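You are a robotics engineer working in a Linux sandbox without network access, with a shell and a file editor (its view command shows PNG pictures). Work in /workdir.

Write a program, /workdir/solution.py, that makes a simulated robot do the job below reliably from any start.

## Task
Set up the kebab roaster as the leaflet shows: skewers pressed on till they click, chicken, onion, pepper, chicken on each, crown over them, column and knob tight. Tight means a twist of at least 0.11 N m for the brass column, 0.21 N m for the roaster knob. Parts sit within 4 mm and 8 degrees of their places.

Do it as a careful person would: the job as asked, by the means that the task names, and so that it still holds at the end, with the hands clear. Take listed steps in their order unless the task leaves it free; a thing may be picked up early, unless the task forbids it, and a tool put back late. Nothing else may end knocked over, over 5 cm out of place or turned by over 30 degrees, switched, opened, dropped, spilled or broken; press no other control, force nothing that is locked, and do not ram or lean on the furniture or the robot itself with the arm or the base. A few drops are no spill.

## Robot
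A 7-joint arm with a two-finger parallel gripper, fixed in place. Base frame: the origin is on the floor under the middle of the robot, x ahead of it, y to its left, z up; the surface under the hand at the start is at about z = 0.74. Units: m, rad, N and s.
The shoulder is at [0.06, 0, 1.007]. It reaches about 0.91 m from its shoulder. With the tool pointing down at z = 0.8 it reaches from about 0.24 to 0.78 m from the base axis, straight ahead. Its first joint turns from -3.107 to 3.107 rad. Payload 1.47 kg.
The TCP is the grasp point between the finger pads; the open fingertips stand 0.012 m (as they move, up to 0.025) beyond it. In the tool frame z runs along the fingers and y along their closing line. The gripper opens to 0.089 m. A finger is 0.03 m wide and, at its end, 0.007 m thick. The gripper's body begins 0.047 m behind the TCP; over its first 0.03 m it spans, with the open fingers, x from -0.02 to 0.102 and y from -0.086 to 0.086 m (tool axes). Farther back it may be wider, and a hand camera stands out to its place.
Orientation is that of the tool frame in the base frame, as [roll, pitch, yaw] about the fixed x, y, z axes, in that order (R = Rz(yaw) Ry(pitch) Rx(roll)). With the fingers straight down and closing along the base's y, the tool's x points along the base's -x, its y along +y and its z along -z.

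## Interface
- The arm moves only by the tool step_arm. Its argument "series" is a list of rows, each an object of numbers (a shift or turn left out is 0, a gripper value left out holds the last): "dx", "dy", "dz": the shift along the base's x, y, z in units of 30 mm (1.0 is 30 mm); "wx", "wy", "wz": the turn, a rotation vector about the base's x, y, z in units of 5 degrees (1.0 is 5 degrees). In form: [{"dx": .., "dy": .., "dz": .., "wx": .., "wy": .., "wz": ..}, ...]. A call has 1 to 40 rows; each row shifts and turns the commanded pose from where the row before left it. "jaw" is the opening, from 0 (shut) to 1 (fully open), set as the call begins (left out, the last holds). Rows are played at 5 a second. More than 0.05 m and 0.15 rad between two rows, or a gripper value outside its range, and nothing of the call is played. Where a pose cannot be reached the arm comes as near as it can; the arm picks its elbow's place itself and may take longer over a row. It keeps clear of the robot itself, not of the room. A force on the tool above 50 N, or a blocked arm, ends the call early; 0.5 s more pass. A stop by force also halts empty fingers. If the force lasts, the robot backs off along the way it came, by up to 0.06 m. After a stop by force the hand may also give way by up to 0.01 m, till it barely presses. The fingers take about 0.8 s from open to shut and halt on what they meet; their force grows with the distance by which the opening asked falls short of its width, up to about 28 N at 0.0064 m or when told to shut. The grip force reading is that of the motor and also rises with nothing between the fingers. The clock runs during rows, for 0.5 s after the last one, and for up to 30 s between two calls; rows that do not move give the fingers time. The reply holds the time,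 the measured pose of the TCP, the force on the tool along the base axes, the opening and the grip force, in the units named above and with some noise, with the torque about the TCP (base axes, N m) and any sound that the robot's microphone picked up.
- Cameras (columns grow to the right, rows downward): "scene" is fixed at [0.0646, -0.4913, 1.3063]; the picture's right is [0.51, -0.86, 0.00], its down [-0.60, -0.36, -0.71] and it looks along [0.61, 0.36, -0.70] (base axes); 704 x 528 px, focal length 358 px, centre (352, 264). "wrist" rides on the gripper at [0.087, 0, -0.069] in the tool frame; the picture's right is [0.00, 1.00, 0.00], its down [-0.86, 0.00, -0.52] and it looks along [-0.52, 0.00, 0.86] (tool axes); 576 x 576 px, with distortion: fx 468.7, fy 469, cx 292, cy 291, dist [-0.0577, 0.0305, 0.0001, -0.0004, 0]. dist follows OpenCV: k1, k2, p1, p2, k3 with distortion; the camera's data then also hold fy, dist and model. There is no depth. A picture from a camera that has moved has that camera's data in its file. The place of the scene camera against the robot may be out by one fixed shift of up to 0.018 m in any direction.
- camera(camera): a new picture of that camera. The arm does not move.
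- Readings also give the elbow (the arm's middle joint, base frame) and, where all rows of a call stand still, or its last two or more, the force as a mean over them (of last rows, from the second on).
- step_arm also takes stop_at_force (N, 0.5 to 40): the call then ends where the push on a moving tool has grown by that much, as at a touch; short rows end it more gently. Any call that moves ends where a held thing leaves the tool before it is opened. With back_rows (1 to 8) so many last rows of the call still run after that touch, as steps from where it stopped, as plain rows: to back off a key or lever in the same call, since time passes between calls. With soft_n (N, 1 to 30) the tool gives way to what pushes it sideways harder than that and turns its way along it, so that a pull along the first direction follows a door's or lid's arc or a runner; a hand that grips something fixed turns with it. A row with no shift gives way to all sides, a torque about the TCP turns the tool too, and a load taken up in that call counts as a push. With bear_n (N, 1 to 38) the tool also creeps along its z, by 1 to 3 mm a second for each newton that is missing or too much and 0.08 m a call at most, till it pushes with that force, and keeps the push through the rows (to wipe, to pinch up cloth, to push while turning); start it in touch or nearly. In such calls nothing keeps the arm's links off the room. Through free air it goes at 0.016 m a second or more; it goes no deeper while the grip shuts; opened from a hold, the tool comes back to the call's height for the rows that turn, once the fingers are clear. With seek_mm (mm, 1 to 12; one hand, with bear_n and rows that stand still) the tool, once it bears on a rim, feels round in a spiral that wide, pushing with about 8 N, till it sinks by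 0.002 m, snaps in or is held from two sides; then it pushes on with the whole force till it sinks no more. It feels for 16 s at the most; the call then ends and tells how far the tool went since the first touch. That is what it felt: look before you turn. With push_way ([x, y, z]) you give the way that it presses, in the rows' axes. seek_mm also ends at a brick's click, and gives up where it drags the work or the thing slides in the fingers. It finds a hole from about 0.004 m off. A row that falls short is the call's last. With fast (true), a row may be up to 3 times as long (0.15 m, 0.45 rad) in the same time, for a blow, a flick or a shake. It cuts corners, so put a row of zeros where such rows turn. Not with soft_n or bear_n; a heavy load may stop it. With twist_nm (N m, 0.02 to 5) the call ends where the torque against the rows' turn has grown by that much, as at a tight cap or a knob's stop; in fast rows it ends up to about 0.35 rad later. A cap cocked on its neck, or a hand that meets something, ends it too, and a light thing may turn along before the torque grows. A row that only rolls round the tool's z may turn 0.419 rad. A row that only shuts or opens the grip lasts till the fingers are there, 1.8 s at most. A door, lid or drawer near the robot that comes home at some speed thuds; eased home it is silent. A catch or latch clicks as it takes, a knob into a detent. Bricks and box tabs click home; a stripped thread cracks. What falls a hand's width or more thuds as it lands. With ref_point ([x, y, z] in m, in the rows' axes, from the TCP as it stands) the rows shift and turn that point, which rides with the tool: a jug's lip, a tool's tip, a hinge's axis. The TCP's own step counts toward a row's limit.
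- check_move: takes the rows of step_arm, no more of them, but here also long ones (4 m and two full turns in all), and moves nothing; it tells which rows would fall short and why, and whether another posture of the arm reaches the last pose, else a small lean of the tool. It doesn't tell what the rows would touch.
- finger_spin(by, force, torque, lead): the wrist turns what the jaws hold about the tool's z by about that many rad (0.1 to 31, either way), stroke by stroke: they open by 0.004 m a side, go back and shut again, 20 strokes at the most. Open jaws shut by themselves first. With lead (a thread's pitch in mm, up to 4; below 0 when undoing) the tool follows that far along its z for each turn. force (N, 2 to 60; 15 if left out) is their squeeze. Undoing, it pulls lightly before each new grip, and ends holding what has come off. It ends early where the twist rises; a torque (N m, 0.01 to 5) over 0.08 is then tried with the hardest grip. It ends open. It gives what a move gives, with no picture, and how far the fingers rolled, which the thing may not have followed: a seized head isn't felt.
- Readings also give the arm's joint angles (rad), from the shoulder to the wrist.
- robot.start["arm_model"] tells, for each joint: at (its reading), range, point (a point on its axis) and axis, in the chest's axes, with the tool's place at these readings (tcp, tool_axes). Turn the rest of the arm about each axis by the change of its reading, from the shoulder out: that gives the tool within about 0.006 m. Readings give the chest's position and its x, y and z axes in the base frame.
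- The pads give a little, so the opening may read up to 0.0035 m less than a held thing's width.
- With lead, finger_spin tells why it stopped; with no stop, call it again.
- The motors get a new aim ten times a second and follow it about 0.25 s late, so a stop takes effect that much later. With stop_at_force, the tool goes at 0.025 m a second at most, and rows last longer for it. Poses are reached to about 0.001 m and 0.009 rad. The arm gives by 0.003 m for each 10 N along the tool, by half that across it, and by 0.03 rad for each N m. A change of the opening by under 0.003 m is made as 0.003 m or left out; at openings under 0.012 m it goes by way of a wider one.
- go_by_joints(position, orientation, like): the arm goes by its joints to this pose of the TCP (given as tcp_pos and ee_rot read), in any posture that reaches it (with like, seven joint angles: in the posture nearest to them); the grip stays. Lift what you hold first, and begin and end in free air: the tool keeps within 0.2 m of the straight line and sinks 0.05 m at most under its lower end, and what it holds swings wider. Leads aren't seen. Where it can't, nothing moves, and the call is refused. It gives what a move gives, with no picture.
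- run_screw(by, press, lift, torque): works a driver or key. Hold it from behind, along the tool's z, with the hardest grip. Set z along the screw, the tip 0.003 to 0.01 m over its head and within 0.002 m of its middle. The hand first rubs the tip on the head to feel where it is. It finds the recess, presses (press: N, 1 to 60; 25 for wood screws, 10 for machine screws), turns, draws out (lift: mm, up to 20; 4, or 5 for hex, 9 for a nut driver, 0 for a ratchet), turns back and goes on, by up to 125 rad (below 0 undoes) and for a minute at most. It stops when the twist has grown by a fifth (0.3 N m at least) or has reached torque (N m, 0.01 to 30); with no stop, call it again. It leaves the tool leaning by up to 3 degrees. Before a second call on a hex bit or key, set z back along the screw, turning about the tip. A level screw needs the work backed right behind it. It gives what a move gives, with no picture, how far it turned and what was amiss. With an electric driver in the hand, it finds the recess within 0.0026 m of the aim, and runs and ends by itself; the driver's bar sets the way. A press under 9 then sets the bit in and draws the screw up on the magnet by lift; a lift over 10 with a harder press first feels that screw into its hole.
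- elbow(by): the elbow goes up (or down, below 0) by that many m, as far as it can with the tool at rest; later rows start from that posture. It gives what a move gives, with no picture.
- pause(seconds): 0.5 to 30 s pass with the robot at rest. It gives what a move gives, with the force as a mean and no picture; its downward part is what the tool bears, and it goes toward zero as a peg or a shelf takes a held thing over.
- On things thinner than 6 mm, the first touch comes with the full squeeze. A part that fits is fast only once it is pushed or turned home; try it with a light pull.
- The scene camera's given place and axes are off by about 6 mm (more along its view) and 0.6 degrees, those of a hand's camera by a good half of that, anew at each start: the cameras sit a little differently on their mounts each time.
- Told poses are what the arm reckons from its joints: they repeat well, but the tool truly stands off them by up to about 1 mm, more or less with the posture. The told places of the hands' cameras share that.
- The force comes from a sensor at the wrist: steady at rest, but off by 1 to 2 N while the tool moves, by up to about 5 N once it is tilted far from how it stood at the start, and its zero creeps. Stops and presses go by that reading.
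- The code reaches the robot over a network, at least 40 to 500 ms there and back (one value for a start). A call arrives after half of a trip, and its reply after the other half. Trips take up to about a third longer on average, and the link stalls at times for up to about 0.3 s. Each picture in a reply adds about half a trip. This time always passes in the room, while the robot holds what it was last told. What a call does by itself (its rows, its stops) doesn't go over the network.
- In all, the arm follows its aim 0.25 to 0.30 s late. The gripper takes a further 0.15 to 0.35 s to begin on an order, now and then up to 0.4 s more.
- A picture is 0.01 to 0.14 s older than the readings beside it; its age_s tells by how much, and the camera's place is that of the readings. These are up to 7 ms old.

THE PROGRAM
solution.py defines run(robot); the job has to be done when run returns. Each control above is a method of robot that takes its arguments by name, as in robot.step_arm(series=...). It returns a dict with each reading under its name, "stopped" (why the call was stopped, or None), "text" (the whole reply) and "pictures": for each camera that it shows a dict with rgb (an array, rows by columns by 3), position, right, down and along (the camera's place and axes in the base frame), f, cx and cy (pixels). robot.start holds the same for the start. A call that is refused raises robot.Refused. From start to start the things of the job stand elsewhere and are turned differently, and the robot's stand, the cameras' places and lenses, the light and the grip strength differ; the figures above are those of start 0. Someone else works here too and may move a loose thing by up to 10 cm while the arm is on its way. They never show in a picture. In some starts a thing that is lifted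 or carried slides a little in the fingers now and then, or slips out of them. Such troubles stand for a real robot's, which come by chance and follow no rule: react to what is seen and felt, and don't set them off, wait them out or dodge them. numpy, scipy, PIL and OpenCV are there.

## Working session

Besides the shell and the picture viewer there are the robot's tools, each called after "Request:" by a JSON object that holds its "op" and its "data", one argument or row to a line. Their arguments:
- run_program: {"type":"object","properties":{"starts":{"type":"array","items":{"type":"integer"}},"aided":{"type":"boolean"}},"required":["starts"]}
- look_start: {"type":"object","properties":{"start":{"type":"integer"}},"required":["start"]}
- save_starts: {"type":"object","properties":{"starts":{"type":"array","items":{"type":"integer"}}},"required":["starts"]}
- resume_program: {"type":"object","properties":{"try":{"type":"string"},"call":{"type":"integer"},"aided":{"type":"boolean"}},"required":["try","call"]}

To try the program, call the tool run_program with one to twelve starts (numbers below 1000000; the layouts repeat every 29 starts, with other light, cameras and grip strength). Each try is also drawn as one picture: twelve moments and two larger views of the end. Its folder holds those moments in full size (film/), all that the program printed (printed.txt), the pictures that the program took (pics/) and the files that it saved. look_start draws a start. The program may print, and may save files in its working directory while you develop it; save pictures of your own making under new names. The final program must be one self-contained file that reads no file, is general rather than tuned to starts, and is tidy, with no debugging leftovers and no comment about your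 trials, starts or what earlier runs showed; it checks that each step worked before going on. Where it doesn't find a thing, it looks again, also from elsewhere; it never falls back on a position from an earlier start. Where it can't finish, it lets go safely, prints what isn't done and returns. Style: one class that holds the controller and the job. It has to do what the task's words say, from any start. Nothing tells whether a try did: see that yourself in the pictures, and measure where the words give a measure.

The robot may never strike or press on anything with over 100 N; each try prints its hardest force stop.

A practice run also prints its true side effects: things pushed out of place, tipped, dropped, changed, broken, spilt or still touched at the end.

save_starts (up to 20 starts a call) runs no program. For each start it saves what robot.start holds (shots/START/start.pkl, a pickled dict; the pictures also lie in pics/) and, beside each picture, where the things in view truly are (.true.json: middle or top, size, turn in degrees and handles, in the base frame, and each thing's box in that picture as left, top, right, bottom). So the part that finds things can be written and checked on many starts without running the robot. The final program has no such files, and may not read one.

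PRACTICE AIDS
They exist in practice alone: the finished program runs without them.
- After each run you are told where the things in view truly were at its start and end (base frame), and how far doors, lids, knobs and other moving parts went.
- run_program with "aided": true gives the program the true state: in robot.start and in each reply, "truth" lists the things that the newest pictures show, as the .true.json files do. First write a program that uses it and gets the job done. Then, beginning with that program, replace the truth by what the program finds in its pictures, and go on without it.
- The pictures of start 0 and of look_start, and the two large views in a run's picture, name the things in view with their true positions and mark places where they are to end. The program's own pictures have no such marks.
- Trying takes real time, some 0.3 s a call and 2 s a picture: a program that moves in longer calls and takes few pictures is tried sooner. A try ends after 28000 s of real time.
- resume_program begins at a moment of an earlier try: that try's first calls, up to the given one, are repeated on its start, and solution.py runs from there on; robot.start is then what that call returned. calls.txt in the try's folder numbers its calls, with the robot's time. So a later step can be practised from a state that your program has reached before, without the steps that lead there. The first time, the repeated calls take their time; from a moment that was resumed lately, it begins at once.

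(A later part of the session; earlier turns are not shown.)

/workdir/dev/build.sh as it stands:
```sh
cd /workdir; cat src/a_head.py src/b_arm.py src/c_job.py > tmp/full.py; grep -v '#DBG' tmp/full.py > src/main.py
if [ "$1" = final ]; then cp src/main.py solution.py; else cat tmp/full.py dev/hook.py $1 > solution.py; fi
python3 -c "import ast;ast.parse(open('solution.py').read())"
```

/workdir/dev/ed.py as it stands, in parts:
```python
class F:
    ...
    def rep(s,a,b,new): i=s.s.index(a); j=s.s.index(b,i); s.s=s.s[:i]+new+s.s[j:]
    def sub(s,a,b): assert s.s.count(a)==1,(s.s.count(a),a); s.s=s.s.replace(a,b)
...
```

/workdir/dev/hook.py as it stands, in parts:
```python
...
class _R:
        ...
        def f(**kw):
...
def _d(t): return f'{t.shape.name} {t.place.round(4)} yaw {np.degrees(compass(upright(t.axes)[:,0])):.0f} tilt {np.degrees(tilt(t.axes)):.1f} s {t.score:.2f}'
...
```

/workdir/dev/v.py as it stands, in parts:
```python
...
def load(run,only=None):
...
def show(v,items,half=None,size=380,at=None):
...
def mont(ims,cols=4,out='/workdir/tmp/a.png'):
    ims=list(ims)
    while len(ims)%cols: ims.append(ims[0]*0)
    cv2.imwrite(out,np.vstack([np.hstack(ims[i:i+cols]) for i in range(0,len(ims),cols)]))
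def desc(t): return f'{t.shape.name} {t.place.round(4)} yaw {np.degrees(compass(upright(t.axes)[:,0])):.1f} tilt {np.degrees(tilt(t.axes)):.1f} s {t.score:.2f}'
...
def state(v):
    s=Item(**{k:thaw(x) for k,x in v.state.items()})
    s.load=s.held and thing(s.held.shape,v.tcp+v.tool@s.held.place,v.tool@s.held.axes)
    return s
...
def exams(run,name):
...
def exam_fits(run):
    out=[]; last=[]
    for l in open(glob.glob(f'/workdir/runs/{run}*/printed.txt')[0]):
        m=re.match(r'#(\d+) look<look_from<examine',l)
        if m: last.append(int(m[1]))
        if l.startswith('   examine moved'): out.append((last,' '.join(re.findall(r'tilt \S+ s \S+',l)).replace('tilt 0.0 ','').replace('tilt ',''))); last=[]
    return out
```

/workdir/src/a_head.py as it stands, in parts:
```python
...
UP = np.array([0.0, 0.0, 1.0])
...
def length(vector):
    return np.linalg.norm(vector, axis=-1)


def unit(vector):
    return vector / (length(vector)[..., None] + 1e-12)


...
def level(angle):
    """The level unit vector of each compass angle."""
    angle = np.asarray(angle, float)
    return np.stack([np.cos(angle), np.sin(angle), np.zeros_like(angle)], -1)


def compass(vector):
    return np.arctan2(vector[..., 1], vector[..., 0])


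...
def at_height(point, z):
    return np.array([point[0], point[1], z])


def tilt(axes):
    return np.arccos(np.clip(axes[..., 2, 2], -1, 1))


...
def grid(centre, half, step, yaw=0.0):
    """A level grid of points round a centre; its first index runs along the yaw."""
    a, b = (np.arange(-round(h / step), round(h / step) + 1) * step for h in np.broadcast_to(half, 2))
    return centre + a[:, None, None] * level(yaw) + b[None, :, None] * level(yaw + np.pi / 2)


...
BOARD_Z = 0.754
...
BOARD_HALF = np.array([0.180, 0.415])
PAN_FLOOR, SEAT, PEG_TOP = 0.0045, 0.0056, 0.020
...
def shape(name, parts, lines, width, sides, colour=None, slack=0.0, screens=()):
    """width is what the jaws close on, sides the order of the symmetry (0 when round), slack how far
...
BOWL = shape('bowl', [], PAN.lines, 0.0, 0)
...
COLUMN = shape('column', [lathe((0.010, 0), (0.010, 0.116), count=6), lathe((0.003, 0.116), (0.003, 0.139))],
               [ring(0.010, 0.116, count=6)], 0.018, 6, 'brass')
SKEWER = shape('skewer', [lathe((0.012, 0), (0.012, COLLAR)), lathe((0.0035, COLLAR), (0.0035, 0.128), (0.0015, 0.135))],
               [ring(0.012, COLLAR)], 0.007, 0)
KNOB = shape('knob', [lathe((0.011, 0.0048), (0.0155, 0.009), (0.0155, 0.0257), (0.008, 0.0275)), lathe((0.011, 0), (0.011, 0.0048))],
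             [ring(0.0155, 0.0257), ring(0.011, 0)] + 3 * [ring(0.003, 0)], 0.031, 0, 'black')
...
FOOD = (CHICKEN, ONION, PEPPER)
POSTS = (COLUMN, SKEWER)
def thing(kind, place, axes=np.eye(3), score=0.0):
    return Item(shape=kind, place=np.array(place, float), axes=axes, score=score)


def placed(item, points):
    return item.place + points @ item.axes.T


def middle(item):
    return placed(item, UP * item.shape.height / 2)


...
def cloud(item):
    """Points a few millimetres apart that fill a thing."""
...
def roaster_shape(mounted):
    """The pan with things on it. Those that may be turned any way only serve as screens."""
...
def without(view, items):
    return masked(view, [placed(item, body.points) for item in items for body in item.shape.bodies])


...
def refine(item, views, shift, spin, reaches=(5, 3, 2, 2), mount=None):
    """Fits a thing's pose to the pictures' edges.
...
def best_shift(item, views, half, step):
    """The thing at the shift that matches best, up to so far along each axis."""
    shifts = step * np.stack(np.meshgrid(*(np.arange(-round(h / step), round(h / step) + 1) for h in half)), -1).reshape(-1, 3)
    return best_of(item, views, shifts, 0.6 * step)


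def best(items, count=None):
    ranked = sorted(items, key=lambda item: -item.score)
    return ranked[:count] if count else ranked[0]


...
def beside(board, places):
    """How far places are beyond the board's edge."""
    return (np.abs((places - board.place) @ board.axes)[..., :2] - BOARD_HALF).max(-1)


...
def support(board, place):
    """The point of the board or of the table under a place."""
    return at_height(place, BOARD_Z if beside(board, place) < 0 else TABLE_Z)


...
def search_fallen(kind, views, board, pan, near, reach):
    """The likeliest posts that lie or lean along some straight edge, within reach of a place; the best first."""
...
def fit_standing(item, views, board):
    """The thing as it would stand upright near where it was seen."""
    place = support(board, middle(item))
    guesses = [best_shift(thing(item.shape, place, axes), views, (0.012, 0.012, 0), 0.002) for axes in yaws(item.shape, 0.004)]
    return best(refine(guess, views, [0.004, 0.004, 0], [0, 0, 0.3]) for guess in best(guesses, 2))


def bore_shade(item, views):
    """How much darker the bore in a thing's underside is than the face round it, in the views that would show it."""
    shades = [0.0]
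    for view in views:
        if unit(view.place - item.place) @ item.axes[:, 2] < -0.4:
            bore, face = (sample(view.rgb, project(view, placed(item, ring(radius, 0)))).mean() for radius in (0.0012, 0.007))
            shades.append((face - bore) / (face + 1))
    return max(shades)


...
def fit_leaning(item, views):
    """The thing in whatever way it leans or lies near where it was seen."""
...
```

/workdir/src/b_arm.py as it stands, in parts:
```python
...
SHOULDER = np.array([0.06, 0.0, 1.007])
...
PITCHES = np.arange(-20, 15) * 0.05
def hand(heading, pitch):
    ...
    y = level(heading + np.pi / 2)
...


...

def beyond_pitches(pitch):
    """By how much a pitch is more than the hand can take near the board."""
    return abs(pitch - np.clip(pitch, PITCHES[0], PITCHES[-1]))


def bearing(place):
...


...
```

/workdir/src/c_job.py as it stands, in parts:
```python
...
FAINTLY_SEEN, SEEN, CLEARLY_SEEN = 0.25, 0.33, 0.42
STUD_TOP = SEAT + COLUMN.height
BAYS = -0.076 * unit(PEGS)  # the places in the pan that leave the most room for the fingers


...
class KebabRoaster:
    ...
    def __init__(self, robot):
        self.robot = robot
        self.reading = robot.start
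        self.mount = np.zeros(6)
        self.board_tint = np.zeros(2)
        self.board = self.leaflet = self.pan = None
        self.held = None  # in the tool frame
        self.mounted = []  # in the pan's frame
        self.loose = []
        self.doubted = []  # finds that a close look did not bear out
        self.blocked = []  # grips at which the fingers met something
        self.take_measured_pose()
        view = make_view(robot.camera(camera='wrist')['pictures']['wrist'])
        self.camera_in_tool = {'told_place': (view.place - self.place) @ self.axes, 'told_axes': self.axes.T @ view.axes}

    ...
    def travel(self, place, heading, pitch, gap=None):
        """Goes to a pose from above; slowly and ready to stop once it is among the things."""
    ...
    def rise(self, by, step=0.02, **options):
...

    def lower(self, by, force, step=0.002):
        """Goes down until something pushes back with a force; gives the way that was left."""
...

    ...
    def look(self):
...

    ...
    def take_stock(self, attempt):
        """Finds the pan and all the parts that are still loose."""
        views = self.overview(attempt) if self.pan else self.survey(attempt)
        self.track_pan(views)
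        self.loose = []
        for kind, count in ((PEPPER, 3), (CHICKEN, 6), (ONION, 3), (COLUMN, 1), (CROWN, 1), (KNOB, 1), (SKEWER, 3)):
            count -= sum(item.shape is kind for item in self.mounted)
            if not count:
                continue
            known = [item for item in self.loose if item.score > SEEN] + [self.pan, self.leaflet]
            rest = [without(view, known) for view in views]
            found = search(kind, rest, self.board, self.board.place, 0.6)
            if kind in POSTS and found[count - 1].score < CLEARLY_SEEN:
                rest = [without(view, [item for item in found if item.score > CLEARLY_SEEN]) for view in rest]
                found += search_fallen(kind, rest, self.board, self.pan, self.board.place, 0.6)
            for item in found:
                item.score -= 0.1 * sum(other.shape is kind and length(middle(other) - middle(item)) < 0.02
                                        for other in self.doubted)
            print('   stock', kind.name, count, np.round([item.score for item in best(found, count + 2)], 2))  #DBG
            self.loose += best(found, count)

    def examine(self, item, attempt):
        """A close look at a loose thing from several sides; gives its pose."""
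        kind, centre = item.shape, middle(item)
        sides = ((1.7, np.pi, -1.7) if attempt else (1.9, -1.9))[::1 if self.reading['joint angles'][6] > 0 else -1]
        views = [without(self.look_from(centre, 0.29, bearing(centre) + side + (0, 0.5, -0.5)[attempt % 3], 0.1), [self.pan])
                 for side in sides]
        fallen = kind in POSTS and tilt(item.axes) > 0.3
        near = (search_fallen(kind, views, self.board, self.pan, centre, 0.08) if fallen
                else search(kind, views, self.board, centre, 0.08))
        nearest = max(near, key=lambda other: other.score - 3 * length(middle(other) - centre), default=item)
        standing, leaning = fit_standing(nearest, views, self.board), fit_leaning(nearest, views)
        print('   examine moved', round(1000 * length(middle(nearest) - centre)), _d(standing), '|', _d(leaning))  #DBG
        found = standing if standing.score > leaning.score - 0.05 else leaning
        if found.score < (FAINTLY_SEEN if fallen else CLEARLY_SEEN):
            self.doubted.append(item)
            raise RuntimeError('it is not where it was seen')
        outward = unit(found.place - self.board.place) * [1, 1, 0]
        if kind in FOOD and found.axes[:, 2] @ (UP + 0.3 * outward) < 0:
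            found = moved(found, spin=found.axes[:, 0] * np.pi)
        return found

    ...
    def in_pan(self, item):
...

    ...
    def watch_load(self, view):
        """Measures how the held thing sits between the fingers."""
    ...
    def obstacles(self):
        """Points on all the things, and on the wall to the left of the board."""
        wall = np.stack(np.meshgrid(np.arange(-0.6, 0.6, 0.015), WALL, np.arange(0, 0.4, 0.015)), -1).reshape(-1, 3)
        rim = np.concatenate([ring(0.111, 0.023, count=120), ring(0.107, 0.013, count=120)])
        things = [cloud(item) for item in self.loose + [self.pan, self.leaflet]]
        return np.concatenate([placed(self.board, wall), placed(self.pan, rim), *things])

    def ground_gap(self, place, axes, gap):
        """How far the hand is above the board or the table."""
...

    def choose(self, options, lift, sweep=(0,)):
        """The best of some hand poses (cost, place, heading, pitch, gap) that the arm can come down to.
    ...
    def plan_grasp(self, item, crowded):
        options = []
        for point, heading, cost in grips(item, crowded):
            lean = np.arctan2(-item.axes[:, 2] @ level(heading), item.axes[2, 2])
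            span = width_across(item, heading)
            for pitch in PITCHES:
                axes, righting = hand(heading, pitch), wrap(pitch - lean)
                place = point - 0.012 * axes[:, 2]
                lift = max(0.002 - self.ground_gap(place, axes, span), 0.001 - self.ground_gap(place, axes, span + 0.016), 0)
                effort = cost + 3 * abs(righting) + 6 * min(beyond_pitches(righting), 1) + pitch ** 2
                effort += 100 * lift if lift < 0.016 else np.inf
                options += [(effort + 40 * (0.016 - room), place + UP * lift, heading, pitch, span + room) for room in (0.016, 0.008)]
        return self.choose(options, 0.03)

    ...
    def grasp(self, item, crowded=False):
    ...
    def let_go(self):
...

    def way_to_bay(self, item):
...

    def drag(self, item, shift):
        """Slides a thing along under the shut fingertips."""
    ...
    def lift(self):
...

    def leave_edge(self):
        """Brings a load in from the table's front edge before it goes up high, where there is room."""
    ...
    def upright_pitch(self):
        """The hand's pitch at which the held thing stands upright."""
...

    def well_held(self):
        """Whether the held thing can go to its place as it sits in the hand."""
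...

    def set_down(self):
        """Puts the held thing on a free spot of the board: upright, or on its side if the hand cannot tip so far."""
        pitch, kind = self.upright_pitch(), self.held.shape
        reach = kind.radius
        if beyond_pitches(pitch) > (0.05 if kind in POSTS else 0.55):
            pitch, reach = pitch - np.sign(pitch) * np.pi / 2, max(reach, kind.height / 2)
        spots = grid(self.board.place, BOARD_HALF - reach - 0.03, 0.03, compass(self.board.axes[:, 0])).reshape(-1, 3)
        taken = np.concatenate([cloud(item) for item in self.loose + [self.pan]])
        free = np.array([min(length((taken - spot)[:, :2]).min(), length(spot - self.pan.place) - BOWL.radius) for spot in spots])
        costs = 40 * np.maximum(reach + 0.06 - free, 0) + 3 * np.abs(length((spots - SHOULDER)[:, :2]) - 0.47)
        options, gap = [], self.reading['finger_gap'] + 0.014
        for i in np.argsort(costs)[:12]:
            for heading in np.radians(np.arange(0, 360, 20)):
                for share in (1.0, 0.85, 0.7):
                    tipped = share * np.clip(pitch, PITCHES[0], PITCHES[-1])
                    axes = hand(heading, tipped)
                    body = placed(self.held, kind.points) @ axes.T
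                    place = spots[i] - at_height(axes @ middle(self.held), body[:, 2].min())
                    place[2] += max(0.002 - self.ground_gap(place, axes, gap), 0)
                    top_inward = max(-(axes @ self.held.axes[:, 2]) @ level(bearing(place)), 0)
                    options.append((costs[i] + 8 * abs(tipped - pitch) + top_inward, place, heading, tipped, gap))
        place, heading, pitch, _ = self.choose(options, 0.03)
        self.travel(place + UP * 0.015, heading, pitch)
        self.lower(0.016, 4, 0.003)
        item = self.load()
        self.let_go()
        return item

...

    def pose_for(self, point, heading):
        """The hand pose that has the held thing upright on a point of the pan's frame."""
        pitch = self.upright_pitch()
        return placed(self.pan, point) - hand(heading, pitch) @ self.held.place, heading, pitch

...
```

```bash
cd /workdir; cat dev/sc_drop.py; for s in 191 197; do echo == $s; grep -n -i -E "drop|setback|thud|Not done" runs/019_start$s/printed.txt | cut -c1-220 | head -20; done
```

```text
_P = {'column': .6, 'skewer': .5, 'chicken': .3, 'onion': .4, 'pepper': .4, 'crown': 1, 'knob': 1}
_t0 = KebabRoaster.travel; _done = set(); _rng = []
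def _travel(self, place, heading, pitch, gap=None):
    n = len(self.mounted)
    if _s._getframe(1).f_code.co_name == 'line_up' and n not in _done:
        _done.add(n)
        if not _rng: _rng.append(np.random.default_rng(int(abs(self.mount[0]) * 1e9)))
        if _rng[0].random() < _P.get(self.held.shape.name, 0):
            R = sum(self.route(place, heading, pitch), [])
            way = np.cumsum(length(np.diff([self.place] + [r[0] for r in R], axis=0)))
            at = way[-1] * _rng[0].uniform(.6, .95) if self.held.shape in FOOD else min(_rng[0].uniform(.05, .33), .9 * way[-1])
            i = max(int(np.searchsorted(way, at)) - 1, 0)
            print('DROP', self.held.shape.name, i, len(R))
            self.follow(R[:i]); self.follow(R[i:i + 2], jaw=1.0)
    return _t0(self, place, heading, pitch, gap)
_travel.__code__ = _travel.__code__.replace(co_name='w')
KebabRoaster.travel = _travel
== 191
109:DROP skewer 3 19
111:#81 line_up<slide_on  series=4 jaw=1.0 t294.1|[0.6019,0.219,1.0108]|F[-1.5,0.2,-0.7]|mF[-1.47,0.48,-0.53]|T[-0.03,-0.24,0.0]|gap0.0884|gf0.1|q[0.407,0.38,-0.03,1.419,0.012,1.342,0.853]|heard: thud
112:Setback with the skewer: it is not between the fingers.
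192:DROP skewer 0 38
195:Setback with the skewer: it is not between the fingers.
370:#266 rise<let_go<set_down  series=2 t853.4|[0.5395,0.1654,0.8692]|F[-1.5,0.1,-0.8]|T[-0.11,-0.14,0.16]|gap0.0211|gf0.0|q[0.972,0.599,-0.363,1.731,-0.642,1.377,2.318]|heard: thud
376:Setback with the skewer: it is not where it was seen.
399:Setback with the skewer: it is not where it was seen.
422:Setback with the skewer: it is not where it was seen.
443:Setback with the skewer: it is not where it was seen.
464:Setback with the skewer: it is not where it was seen.
485:Setback with the skewer: it is not where it was seen.
508:Setback with the skewer: it is not where it was seen.
509:Not done: skewer, chicken, chicken, chicken, onion, onion, onion, pepper, pepper, pepper, chicken, chicken, chicken, crown, knob.
== 197
50:DROP column 3 13
52:#36 line_up<slide_on  series=4 jaw=1.0 t95.0|[0.61,-0.197,1.0277]|F[-0.1,-0.1,0.1]|mF[0.27,0.48,-0.2]|T[0.02,-0.01,0.01]|gap0.0888|gf0.0|q[0.157,0.456,-0.681,1.365,0.286,1.421,0.506]|heard: thud
53:Setback with the column: it is not between the fingers.
134:DROP skewer 0 21
137:Setback with the skewer: it is not between the fingers.
258:DROP skewer 4 13
260:#173 line_up<slide_on  series=4 jaw=1.0 t478.1|[0.5314,-0.1826,1.01]|F[0.4,0.5,0.3]|mF[0.33,0.73,0.36]|T[-0.07,0.06,0.01]|gap0.0888|gf0.1|q[0.065,0.105,-0.454,1.805,0.045,1.243,1.218]|heard: thud
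261:Setback with the skewer: it is not between the fingers.
394:DROP chicken 17 30
396:#265 line_up<slide_on  series=4 jaw=1.0 t713.5|[0.5244,0.1043,0.9637]|F[0.3,0.6,0.4]|mF[0.25,0.58,0.54]|T[-0.1,0.05,0.0]|gap0.0888|gf0.1|q[0.445,0.024,-0.227,2.023,0.005,1.091,-0.639]|heard: thud
397:Setback with the chicken: it is not between the fingers.
483:Setback with the chicken: there is no room for the hand.
561:DROP chicken 6 11
563:#382 line_up<slide_on  series=4 jaw=1.0 t1064.5|[0.4858,-0.1621,0.9636]|F[0.4,0.3,0.5]|mF[0.44,0.83,0.69]|T[-0.07,0.05,0.0]|gap0.0888|gf0.0|q[-0.051,-0.044,-0.311,2.1,-0.01,1.084,1.751]|heard: thud
564:Setback with the chicken: it is not between the fingers.
565:#383 travel<look_from  series=6 jaw=1.0 t1066.4|[0.4795,-0.1611,0.9511]|F[0.3,0.4,0.6]|mF[0.14,0.33,0.59]|T[-0.09,0.04,0.0]|gap0.0888|gf0.1|q[-0.082,-0.019,-0.37,2.108,0.206,1.105,1.236]|heard: thud
603:Setback with the chicken: it has been moved.
681:DROP onion 6 14
683:#457 line_up<slide_on  series=4 jaw=1.0 t1261.0|[0.452,-0.0293,0.9634]|F[0.2,0.4,0.3]|mF[0.47,0.34,0.3]|T[-0.08,0.02,0.0]|gap0.0888|gf0.0|q[0.082,-0.25,-0.147,2.309,-0.038,1.082,-0.651]|heard: thud
684:Setback with the onion: it is not between the fingers.
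```

```bash
cd /workdir; sed -n 325,376p runs/019_start191/printed.txt | cut -c1-200 | sed -E 's/\|q\[[^]]*\]//; s/\|mF\[[^]]*\]//' | grep -v -E "look<|travel<look_from"
```

```text
#232 set_gap<let_go<make_fast  series=1 jaw=0.234 t747.0|[0.4607,0.4179,0.8477]|F[-2.1,-0.1,-0.3]|T[-0.01,-0.29,0.0]|gap0.0207|gf0.0|q[0.569,0.504,0.278,1.735,-0.168,0.925,-2.053
#233 rise<let_go<make_fast  series=2 t748.3|[0.4611,0.4178,0.8776]|F[-1.7,0.3,-0.7]|T[-0.05,-0.28,0.0]|gap0.0207|gf0.0
   pan [-0.9079 -0.7807] [0.0084] 0.47
   CONFIRM skewer [-0.   0.4 -0.6] 0.62
STEP skewer [ 0.0563 -0.0325  0.0056] real 1267
   examine moved 3 skewer [0.7367 0.2975 0.754 ] yaw -3 tilt 0.0 s 0.06 | skewer [0.6738 0.2727 0.7636] yaw -121 tilt 96.7 s 0.38
   choose 11.9 [ 0.734  0.293  0.782  3.467 -0.1    0.023  0.008]
#240 travel<grasp  series=19 jaw=0.259 t771.3|[0.7172,0.2856,0.944]|F[-1.6,0.2,-0.5]|T[-0.02,-0.28,0.0]|gap0.0231|gf0.1
#241 travel<grasp  series=6 stop_at_force=8 t778.0|[0.7337,0.2928,0.8118]|F[-1.5,0.2,-0.6]|T[-0.03,-0.25,-0.01]|gap0.0231|gf0.0
   again [-0.9056 -0.3404] 0.19
#243 rise<lower<grasp  series=6 stop_at_force=8 t780.7|[0.7335,0.293,0.7827]|F[-1.3,0.4,-0.3]|T[-0.04,-0.21,-0.01]|gap0.0231|gf0.1
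#244 set_gap<close_on<grasp  series=1 jaw=0.0 t782.6|[0.7336,0.2929,0.7828]|F[-0.9,0.3,-0.2]|T[-0.03,-0.2,0.0]|gap0.0068|gf27.6
#245 rise<lift<fetch  series=6 stop_at_force=7 t784.7|[0.7341,0.2932,0.8129]|F[-1.4,0.2,-1.6]|T[-0.02,-0.27,-0.01]|gap0.0068|gf28.1
   choose 0.22 [ 0.559  0.165  0.793  2.793 -0.218  0.021  0.09 ]
#246 travel<set_down  series=13 t788.4|[0.5588,0.1651,0.9975]|F[-1.5,0.3,-1.3]|T[-0.05,-0.28,0.01]|gap0.0068|gf27.7
#247 travel<set_down  series=7 stop_at_force=8 t797.4|[0.5587,0.1647,0.8079]|F[-1.7,0.3,-1.3]|T[-0.04,-0.33,0.02]|gap0.0068|gf27.9
#248 rise<lower<set_down  series=6 stop_at_force=4 t799.5|[0.5588,0.1652,0.7914]|F[-1.7,0.3,-1.2]|T[-0.05,-0.31,0.02]|gap0.0068|gf28.2
#249 set_gap<let_go<set_down  series=1 jaw=0.234 t801.0|[0.5589,0.1653,0.7916]|F[-1.7,0.2,-0.3]|T[-0.02,-0.28,0.03]|gap0.0211|gf0.1
#250 rise<let_go<set_down  series=2 t802.3|[0.5589,0.1644,0.822]|F[-1.6,0.3,-0.6]|T[-0.05,-0.28,0.01]|gap0.0211|gf0.0
   examine moved 6 skewer [0.5593 0.1447 0.754 ] yaw -1 tilt 0.0 s 0.08 | skewer [0.5026 0.1815 0.7654] yaw -149 tilt 94.8 s 0.34
   choose 4.97 [0.572 0.159 0.785 2.832 0.7   0.023 0.028]
#255 travel<grasp  series=21 jaw=0.259 t820.2|[0.5716,0.1588,0.9446]|F[-1.8,0.3,-0.8]|T[-0.02,-0.14,-0.03]|gap0.0235|gf0.1
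#256 travel<grasp  series=6 stop_at_force=8 t826.8|[0.5717,0.1588,0.8151]|F[-1.4,0.1,-0.7]|T[0.0,-0.1,-0.04]|gap0.0235|gf0.0
   again [-0.6546 -0.9592] 0.15
#258 rise<lower<grasp  series=7 stop_at_force=8 t829.8|[0.5719,0.1592,0.7839]|F[-1.4,0.1,-0.7]|T[-0.01,-0.1,-0.03]|gap0.0235|gf0.0
#259 set_gap<close_on<grasp  series=1 jaw=0.0 t831.6|[0.5719,0.159,0.7841]|F[-1.3,-0.3,-0.7]|T[-0.01,-0.07,-0.01]|gap0.0068|gf27.9
#260 rise<lift<fetch  series=6 stop_at_force=7 t833.7|[0.5719,0.1596,0.8138]|F[-1.4,0.3,-1.9]|T[-0.02,-0.11,-0.02]|gap0.0068|gf27.5
#261 leave_edge<fetch<mount_part  series=2 t835.0|[0.5871,0.1729,0.8496]|F[-1.6,0.6,-1.7]|T[-0.07,-0.16,0.01]|gap0.0068|gf27.7
   choose 1.1 [ 0.539  0.166  0.825  1.745 -0.953  0.021  0.03 ]
#262 travel<set_down  series=25 t841.2|[0.5392,0.1654,1.0]|F[-1.7,0.1,-1.7]|T[-0.06,-0.16,0.19]|gap0.0068|gf27.6
#263 travel<set_down  series=6 stop_at_force=8 t848.9|[0.5392,0.1654,0.8405]|F[-1.6,0.3,-1.7]|T[-0.1,-0.15,0.17]|gap0.0068|gf28.0
#264 rise<lower<set_down  series=6 stop_at_force=4 t850.3|[0.5393,0.1655,0.8393]|F[-1.5,0.2,-0.5]|T[-0.06,-0.16,0.17]|gap0.0068|gf28.1|stopped in row 3: 
#265 set_gap<let_go<set_down  series=1 jaw=0.234 t852.0|[0.5393,0.1655,0.8393]|F[-1.6,0.1,-0.5]|T[-0.07,-0.15,0.17]|gap0.0211|gf0.0
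#266 rise<let_go<set_down  series=2 t853.4|[0.5395,0.1654,0.8692]|F[-1.5,0.1,-0.8]|T[-0.11,-0.14,0.16]|gap0.0211|gf0.0|heard: thud
   examine moved 65 skewer [0.5093 0.0769 0.754 ] yaw 3 tilt 0.0 s 0.06 | skewer [0.509  0.0756 0.7544] yaw 3 tilt 5.1 s 0.10
Setback with the skewer: it is not where it was seen.
```

```bash
cd /workdir/dev && cat > e.py <<'EOF'
from ed import F
with F('b_arm.py') as f:
    f.sub('''def beyond_pitches(pitch):
    """By how much a pitch is more than the hand can take near the board."""
    return abs(pitch - np.clip(pitch, PITCHES[0], PITCHES[-1]))
''', '''def nearest_pitch(kind, pitch):
    """The nearest pitch at which the hand can stand a thing on the board; a post gives it more room."""
    more = 0.3 * (kind in POSTS)
    return np.clip(pitch, PITCHES[0] - more, PITCHES[-1] + more / 2)
''')
with F('a_head.py') as f:
    f.sub('''def bore_shade(item, views):''', '''def fit_lying(item, views, board):
    """A post as it would lie on its side near where it was seen."""
    slope, height = (-0.077, 0.0133) if item.shape is SKEWER else (0.0, 0.0087)
    way = level(compass(item.axes[:, 2]))
    axis, across = unit(way + UP * slope), np.cross(UP, way)
    place = support(board, middle(item)) + UP * height - way * item.shape.height / 2
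    guess = thing(item.shape, place, np.stack([across, np.cross(axis, across), axis], 1))
    return refine(best_shift(guess, views, (0.012, 0.012, 0), 0.002), views, [0.004, 0.004, 0], [0, 0, 0.1])


def bore_shade(item, views):''')
with F('c_job.py') as f:
    f.sub('''        self.blocked = []  # grips at which the fingers met something
''', '''        self.blocked = []  # grips at which the fingers met something
        self.tried = []  # places from which the hand has set out to fetch something
        self.pins = []  # the tops of the pins on which the posts stood
''')
    f.sub('''            self.loose += best(found, count)
''', '''            self.loose += best(found, count)
        self.pins = self.pins or [item.place + UP * PIN for item in self.loose if item.shape in POSTS]
''')
    f.sub('''STUD_TOP = SEAT + COLUMN.height
''', '''STUD_TOP = SEAT + COLUMN.height
PIN = 0.014
''')
    f.sub('''        standing, leaning = fit_standing(nearest, views, self.board), fit_leaning(nearest, views)
        print('   examine moved', round(1000 * length(middle(nearest) - centre)), _d(standing), '|', _d(leaning))  #DBG
        found = standing if standing.score > leaning.score - 0.05 else leaning
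''', '''        leaning = fit_leaning(nearest, views)
        resting = fit_lying(leaning, views, self.board) if fallen else fit_standing(nearest, views, self.board)
        print('   examine moved', round(1000 * length(middle(nearest) - centre)), _d(resting), '|', _d(leaning))  #DBG
        found = resting if resting.score > leaning.score - 0.05 else leaning
''')
    f.sub('''return np.concatenate([placed(self.board, wall), placed(self.pan, rim), *things])''',
          '''return np.concatenate([placed(self.board, wall), placed(self.pan, rim), self.pins, *things])''')
    f.sub('''6 * min(beyond_pitches(righting), 1) + pitch ** 2''', '''6 * min(abs(righting - nearest_pitch(item.shape, righting)), 1) + pitch ** 2''')
    f.rep('''    def set_down(self):''', '''    def pose_for(self, point, heading):''', '''    def plan_set_down(self):
        """The hand pose that has the held thing on a free spot: upright, or on its side if the hand cannot tip so far."""
        pitch, kind = self.upright_pitch(), self.held.shape
        reach = kind.radius
        if abs(pitch - nearest_pitch(kind, pitch)) > (0.05 if kind in POSTS else 0.55):
            pitch, reach = pitch - np.sign(pitch) * np.pi / 2, max(reach, kind.height / 2)
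        spots = grid(self.board.place, BOARD_HALF - reach - 0.03, 0.03, compass(self.board.axes[:, 0])).reshape(-1, 3)
        taken = np.concatenate([self.pins] + [cloud(item) for item in self.loose + [self.pan]])
        free = np.array([min(length((taken - spot)[:, :2]).min(), length(spot - self.pan.place) - BOWL.radius) for spot in spots])
        costs = (40 * np.maximum(reach + 0.06 - free, 0) + 10 * np.maximum(reach + 0.08 + beside(self.board, spots), 0)
                 + 3 * np.abs(length((spots - SHOULDER)[:, :2]) - 0.47))
        options, gap = [], self.reading['finger_gap'] + 0.014
        for i, heading, share in product(np.argsort(costs)[:16], np.radians(np.arange(0, 360, 20)), (1.0, 0.85, 0.7)):
            tipped = share * nearest_pitch(kind, pitch)
            axes = hand(heading, tipped)
            place = spots[i] - at_height(axes @ middle(self.held), (placed(self.held, kind.points) @ axes[2]).min())
            fall = max(0.002 - self.ground_gap(place, axes, gap), 0)
            top_inward = max(-(axes @ self.held.axes[:, 2]) @ level(bearing(place)), 0)
            unsteady = (8 + 20 * (kind in POSTS)) * abs(tipped - pitch) + 300 * fall * (kind in POSTS)
            options.append((costs[i] + unsteady + top_inward, place + UP * fall, heading, tipped, gap))
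        return self.choose(options, 0.03)[:3]

    def set_down(self):
        """Puts the held thing on the board, elsewhere if it meets something early; gives its pose."""
        for _ in range(3):
            place, heading, pitch = self.plan_set_down()
            self.travel(place + UP * 0.02, heading, pitch)
            if self.lower(0.021, 4, 0.003) < 0.011:
                break
            self.pins.append(at_height(middle(self.load()), BOARD_Z + PIN))
            self.rise(0.005)
        item = self.load()
        self.let_go()
        return item

    def take_off_list(self, item, attempt):
        """Examines a loose thing that is about to be handled; gives its pose."""
        item = self.examine(item, attempt)
        listed = min((other for other in self.loose if other.shape is item.shape),
                     key=lambda other: length(middle(other) - middle(item)))
        self.loose = [other for other in self.loose if other is not listed]
        return item

    def make_room(self, item, attempt):
        """Moves the nearest loose neighbour of a thing to a free spot."""
        gaps = [length(cloud(other)[:, None] - cloud(item)[::7]).min() if other is not item and other.score > SEEN else 1
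                for other in self.loose]
        if min(gaps) < 0.06:
            self.grasp(self.take_off_list(self.loose[np.argmin(gaps)], attempt), crowded=True)
            self.lift()
            self.loose.append(self.set_down())

    def fetch(self, kind, attempt):
        """Takes a thing of a kind so that it can be held upright; turns it over on the board where needed."""
        item = max((other for other in self.loose if other.shape is kind),
                   key=lambda other: other.score + (other.score > SEEN and self.in_pan(other)))
        setbacks = sum(length(middle(item) - place) < 0.025 for place in self.tried)
        self.tried.append(middle(item))
        if attempt and setbacks > 1:
            self.make_room(item, attempt)
        drags = 2 * (kind in (*FOOD, KNOB) and setbacks < 3)
        for _ in range(6):
            item = self.take_off_list(item, attempt)
            if drags and self.in_pan(item) and length(self.way_to_bay(item)) > 0.008:
                item, drags = self.drag(item, self.way_to_bay(item)), drags - 1
            else:
                self.grasp(item, crowded=attempt > 0)
                self.lift()
                self.leave_edge()
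                if self.well_held():
                    return self.watch_load(self.look())
                item = self.set_down()
            self.loose.append(item)
        raise RuntimeError('it could not be turned upright')

''')
EOF
python3 e.py && cat ed.py && grep -n "beyond_pitches" ../src/[abc]*.py; grep -n "def pose_for" ../src/c_job.py; cat v.py | head -90
```

```text
class F:
    def __init__(s,p): s.p='/workdir/src/'+p; s.s=open(s.p).read()
    def rep(s,a,b,new): i=s.s.index(a); j=s.s.index(b,i); s.s=s.s[:i]+new+s.s[j:]
    def sub(s,a,b): assert s.s.count(a)==1,(s.s.count(a),a); s.s=s.s.replace(a,b)
    def __enter__(s): return s
    def __exit__(s,e,*a):
        if not e: open(s.p,'w').write(s.s)
523:    def pose_for(self, point, heading):
import sys,glob,json,pickle,time,re,numpy as np,cv2
sys.path.insert(0,'/workdir/src'); import main as M; from main import *
np.set_printoptions(precision=4,suppress=True,linewidth=200)
M0=np.array([-0.0003,0.0036,0.0059,-0.0024,0.0056,0.0016])
def fmask(v):
    v.valid[350:,:120]=0; v.valid[350:,455:]=0
    v.board_tint=np.array([-0.2,0.11]); return v
def old(name,run='004_start0',mount=M0):
    return fmask(remount(make_view(pickle.load(open(f'/workdir/runs/{run}/{name}.pkl','rb'))),mount))
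def raw(run):
    out=[]
    for f in sorted(glob.glob(f'/workdir/runs/{run}*/pics/*_wrist.png'))[1:]:
        d=json.load(open(f[:-3]+'json')); d['rgb']=cv2.imread(f)[:,:,::-1]; out.append(d)
    return out
def load(run,only=None):
    P=sorted(glob.glob(f'/workdir/runs/{run}*/pics/*_wrist.png'),key=lambda f:int(f.split('/')[-1].split('_')[0])); K=sorted(glob.glob(f'/workdir/runs/{run}*/v*.pkl'),key=lambda f:int(f.split('/v')[-1][:-4])); out=[]
    P=P[len(P)-len(K):]
    for p,k in zip(P,K):
        if only is not None and int(k.split('/v')[-1][:-4]) not in only: continue
        d=pickle.load(open(k,'rb')); A=d['told_axes']
        v=make_view(dict(rgb=cv2.imread(p)[:,:,::-1],right=A[:,0],down=A[:,1],along=A[:,2],position=d['told_place'],f=d['focal'][0],fy=d['focal'][1],cx=d['centre'][0],cy=d['centre'][1],dist=d['dist']))
        if 'valid' in d: d['valid']=np.unpackbits(d['valid']).reshape(576,576).astype(np.float32)
        else: fmask(v)
        vars(v).update(d); out.append(remount(v,d['mount']))
    return out
def show(v,items,half=None,size=380,at=None):
    if half is None: c=np.array([287.5,287.5]); h=288
    else: at=middle(items[0]) if at is None else at; c=project(v,at); h=half/pixel_size(v,at)
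    t=np.linspace(h,-h,size).astype(np.float32); X,Y=np.meshgrid(np.float32(c[0])+t,np.float32(c[1])+t)
    im=cv2.remap(v.rgb*(0.6+0.4*v.valid[...,None]),X,Y,cv2.INTER_CUBIC).clip(0,255).astype(np.uint8)[:,:,::-1].copy()
    for it,col in zip(items,[(0,0,255),(0,255,0),(255,0,255),(0,255,255)]*9):
        for q in (c+h-edges_of(it,v,max(2,6*2*h/size)).pixels)/(2*h)*(size-1):
            if 0<q.min() and q.max()<size-2: x,y=int(q[0]),int(q[1]); im[y:y+2,x:x+2]=col
    return im
def mont(ims,cols=4,out='/workdir/tmp/a.png'):
    ims=list(ims)
    while len(ims)%cols: ims.append(ims[0]*0)
    cv2.imwrite(out,np.vstack([np.hstack(ims[i:i+cols]) for i in range(0,len(ims),cols)]))
def desc(t): return f'{t.shape.name} {t.place.round(4)} yaw {np.degrees(compass(upright(t.axes)[:,0])):.1f} tilt {np.degrees(tilt(t.axes)):.1f} s {t.score:.2f}'
def tune(f,x,steps=(0.001,0.0005,0.0002)):
    x=np.array(x,float); b=f(x)
    for s in steps:
        for it in range(6):
            imp=False
            for i in range(len(x)):
                for d in (s,-s):
                    while True:
                        y=x.copy(); y[i]+=d; c=f(y)
                        if c>b+1e-4: x,b,imp=y,c,True
                        else: break
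            if not imp: break
    return x,b
def fitq(t,V):
    s=n=0
    for v in V:
        e=nearest_edges(t,v,3); s+=(e.weight/(1+e.distance**2)).sum(); n+=e.valid.sum()
    return s/n
NAMES={'roaster pan':'pan','chicken chunk':'chicken','onion round':'onion','green pepper chunk':'pepper'}
def truth(n):
    T=json.load(open(f'/workdir/shots/{n%29}/pics/000_scene.true.json'))['things']
    for t in T: t['name']=NAMES.get(t['name'],'crown' if 'crown' in t['name'] else 'skewer' if 'skewer' in t['name'] else t['name'])
    return T
def err(it,T):
    L=[t for t in T if t['name']==it.shape.name]
    if not L: return ''
    t=min(L,key=lambda t:length(middle(it)-t['centre'])); return f" | err {(1000*(middle(it)-t['centre'])).round(1)} yaw {t['yaw']} tilt {t['tilt']}"
KINDS={k.name:k for k in (LEAFLET,PAN,BOARD,COLUMN,SKEWER,KNOB,CROWN,CHICKEN,ONION,PEPPER)}
def thaw(x):
    if isinstance(x,list): return [thaw(y) for y in x]
    if isinstance(x,tuple) and x and isinstance(x[0],str) and x[0]=='T': return thing(KINDS[x[1]],*x[2:])
    return x
def state(v):
    s=Item(**{k:thaw(x) for k,x in v.state.items()})
    s.load=s.held and thing(s.held.shape,v.tcp+v.tool@s.held.place,v.tool@s.held.axes)
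    return s
def tv(v): return Item(**{**vars(v),'place':(v.place-v.tcp)@v.tool,'axes':v.tool.T@v.axes,'valid':np.ones_like(v.valid),'maps':{}})
def label(im,t): cv2.putText(im,str(t),(3,14),0,0.5,(0,255,255),1); return im
def cam_in_tool(run):
    V=load(run,range(4,21)); P=np.median([(v.told_place-v.tcp)@v.tool for v in V],0); A=Rotation.from_matrix([v.tool.T@v.told_axes for v in V]).mean().as_matrix(); return P,A
def tv2(v,c): return remount(Item(**{**vars(v),'told_place':c[0],'told_axes':c[1],'valid':np.ones_like(v.valid),'maps':{}}),v.mount)
def exams(run,name):
    out=[]; last=[]
    for l in open(glob.glob(f'/workdir/runs/{run}*/printed.txt')[0]):
        m=re.match(r'#(\d+) look<look_from<examine',l)
        if m: last.append(int(m[1]))
        m=re.match(r' +examine moved \d+ (\w+) \[(.*?)\]',l)
        if m:
            if m[1]==name or name is None: out.append((last,np.array(m[2].split(),float),KINDS[m[1]]))
            last=[]
    return out
```

```bash
cd /workdir && sh dev/build.sh && cd dev && sed -n 90,140p v.py && cat > t.py <<'EOF'
from v import *
n=0
for run in ['019_start200','019_start191','019_start187','019_start197','019_start183']:
    for calls,st,le in exam_fits(run):
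        if le.shape in POSTS and tilt(le.axes)>0.5 and le.score>0.25:
            V=load(run,calls); s=state(V[0]); V=[without(v,[s.pan]) for v in V]
            ly=fit_lying(le,V,s.board)
            print(run,calls,desc(le),'|',desc(ly)); n+=1
EOF
timeout 500 python3 t.py 2>&1 | cut -c1-220 | head -50
```

```text
    return out
def fake(v):
    s=state(v); k=KebabRoaster.__new__(KebabRoaster); vars(k).update({a:b for a,b in vars(s).items() if a!='load'}); k.reading={'joint angles':[0]*7,'finger_gap':.08}
    if not getattr(k,"leaflet",None): k.leaflet=thing(LEAFLET,placed(k.board,np.array([.25,0,-.015])),k.board.axes)
    k.pan.shape=roaster_shape(k.mounted); return k
def exam_fits(run):
    out=[]; last=[]
    for l in open(glob.glob(f'/workdir/runs/{run}*/printed.txt')[0]):
        m=re.match(r'#(\d+) look<look_from<examine',l)
        if m: last.append(int(m[1]))
        if l.startswith('   examine moved'): out.append((last,' '.join(re.findall(r'tilt \S+ s \S+',l)).replace('tilt 0.0 ','').replace('tilt ',''))); last=[]
    return out
Traceback (most recent call last):
  File "/workdir/dev/t.py", line 4, in <module>
    for calls,st,le in exam_fits(run):
        ^^^^^^^^^^^
ValueError: not enough values to unpack (expected 3, got 2)
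```

```bash
cd /workdir/dev && cat > t.py <<'EOF'
from v import *
for run in ['019_start200','019_start191','019_start187','019_start197','019_start183']:
    E=exams(run,None); Fs=exam_fits(run); n=0
    for (calls,pl,kind),(_,fit) in zip(E,Fs):
        w=fit.split()
        if kind in POSTS and float(w[2])>30 and float(w[4])>0.25 and n<5:
            n+=1
            V=load(run,calls); s=state(V[0]); s.pan.shape=roaster_shape(s.mounted); V=[without(v,[s.pan]) for v in V]
            near=search_fallen(kind,V,s.board,s.pan,pl,0.08)
            if not near: print(run,calls,'none'); continue
            le=fit_leaning(near[0],V); ly=fit_lying(le,V,s.board)
            print(run[-3:],calls,desc(le),'|',desc(ly),flush=True)
EOF
timeout 560 python3 t.py 2>&1 | cut -c1-220 | head -50
```

```text
200 [114, 116, 118] skewer [ 0.4624 -0.2607  0.7823] yaw 142.6 tilt 94.2 s 0.46 | skewer [ 0.4598 -0.2709  0.7673] yaw 9.6 tilt 94.4 s 0.16
200 [184, 186, 188] skewer [ 0.4639 -0.2669  0.7864] yaw -177.5 tilt 105.0 s 0.53 | skewer [ 0.4614 -0.2727  0.7673] yaw -8.0 tilt 94.4 s 0.28
200 [202, 204, 206] skewer [ 0.5283 -0.3242  0.7679] yaw 25.3 tilt 96.8 s 0.39 | skewer [ 0.5253 -0.3252  0.7673] yaw 8.6 tilt 94.4 s 0.29
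200 [219, 221, 223] skewer [ 0.5298 -0.3259  0.7724] yaw -172.8 tilt 99.1 s 0.32 | skewer [ 0.5348 -0.3246  0.7673] yaw 6.2 tilt 94.4 s 0.36
200 [237, 239, 241] skewer [ 0.5352 -0.3242  0.768 ] yaw 177.9 tilt 99.1 s 0.36 | skewer [ 0.5349 -0.3246  0.7673] yaw 7.2 tilt 94.4 s 0.34
191 [151, 153, 155] skewer [0.5739 0.1966 0.7671] yaw -67.9 tilt 97.9 s 0.48 | skewer [0.5716 0.199  0.7673] yaw -55.8 tilt 94.4 s 0.33
191 [170, 172, 174] skewer [0.5317 0.2209 0.7682] yaw -159.2 tilt 101.2 s 0.43 | skewer [0.5317 0.2204 0.7673] yaw 27.9 tilt 94.4 s 0.39
191 [187, 189, 191] skewer [0.5343 0.222  0.7673] yaw -153.4 tilt 98.0 s 0.44 | skewer [0.5312 0.2202 0.7673] yaw 27.9 tilt 94.4 s 0.30
191 [237, 239] skewer [0.6738 0.2727 0.7636] yaw -121.4 tilt 96.7 s 0.38 | skewer [0.6744 0.2697 0.7673] yaw 108.3 tilt 94.4 s 0.35
191 [252, 254] skewer [0.5027 0.1796 0.767 ] yaw -147.5 tilt 91.1 s 0.37 | skewer [0.5022 0.1797 0.7673] yaw 72.8 tilt 94.4 s 0.33
187 [50, 52, 54] column [0.6939 0.258  0.7603] yaw -61.6 tilt 89.8 s 0.71 | column [0.6942 0.2587 0.7627] yaw -63.7 tilt 90.0 s 0.67
187 [73, 75, 77] column [0.694  0.2582 0.7604] yaw -4.1 tilt 89.9 s 0.63 | column [0.6949 0.2578 0.7627] yaw -63.6 tilt 90.0 s 0.61
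187 [91, 93, 95] column [0.6945 0.2583 0.761 ] yaw 174.9 tilt 89.6 s 0.72 | column [0.6948 0.2585 0.7627] yaw -63.4 tilt 90.0 s 0.70
187 [111, 113, 115] column [0.6941 0.258  0.7607] yaw -61.3 tilt 90.0 s 0.71 | column [0.6945 0.2587 0.7627] yaw -63.7 tilt 90.0 s 0.68
187 [132, 134, 136] column [0.6941 0.2582 0.7603] yaw -63.6 tilt 89.9 s 0.64 | column [0.6949 0.2579 0.7627] yaw -63.5 tilt 90.0 s 0.62
Traceback (most recent call last):
  File "/workdir/dev/t.py", line 6, in <module>
    if kind in POSTS and float(w[2])>30 and float(w[4])>0.25 and n<5:
                         ~~~~~^^^^^^
ValueError: could not convert string to float: 's'
```

```bash
cd /workdir/dev && cat > t.py <<'EOF'
from v import *
ims=[]
for run,calls in [('019_start191',[151,153,155]),('019_start191',[187,189,191])]:
    pl,kind=[(p,k) for c,p,k in exams(run,None) if c==calls][0]
    V=load(run,calls); s=state(V[0]); s.pan.shape=roaster_shape(s.mounted); V=[without(v,[s.pan]) for v in V]
    near=search_fallen(kind,V,s.board,s.pan,pl,0.08)
    le=fit_leaning(near[0],V); ly=fit_lying(le,V,s.board)
    ims+=[show(v,[le,ly],0.08,420) for v in V]
mont(ims,3)
EOF
timeout 560 python3 t.py
```

```text
(no output)
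```

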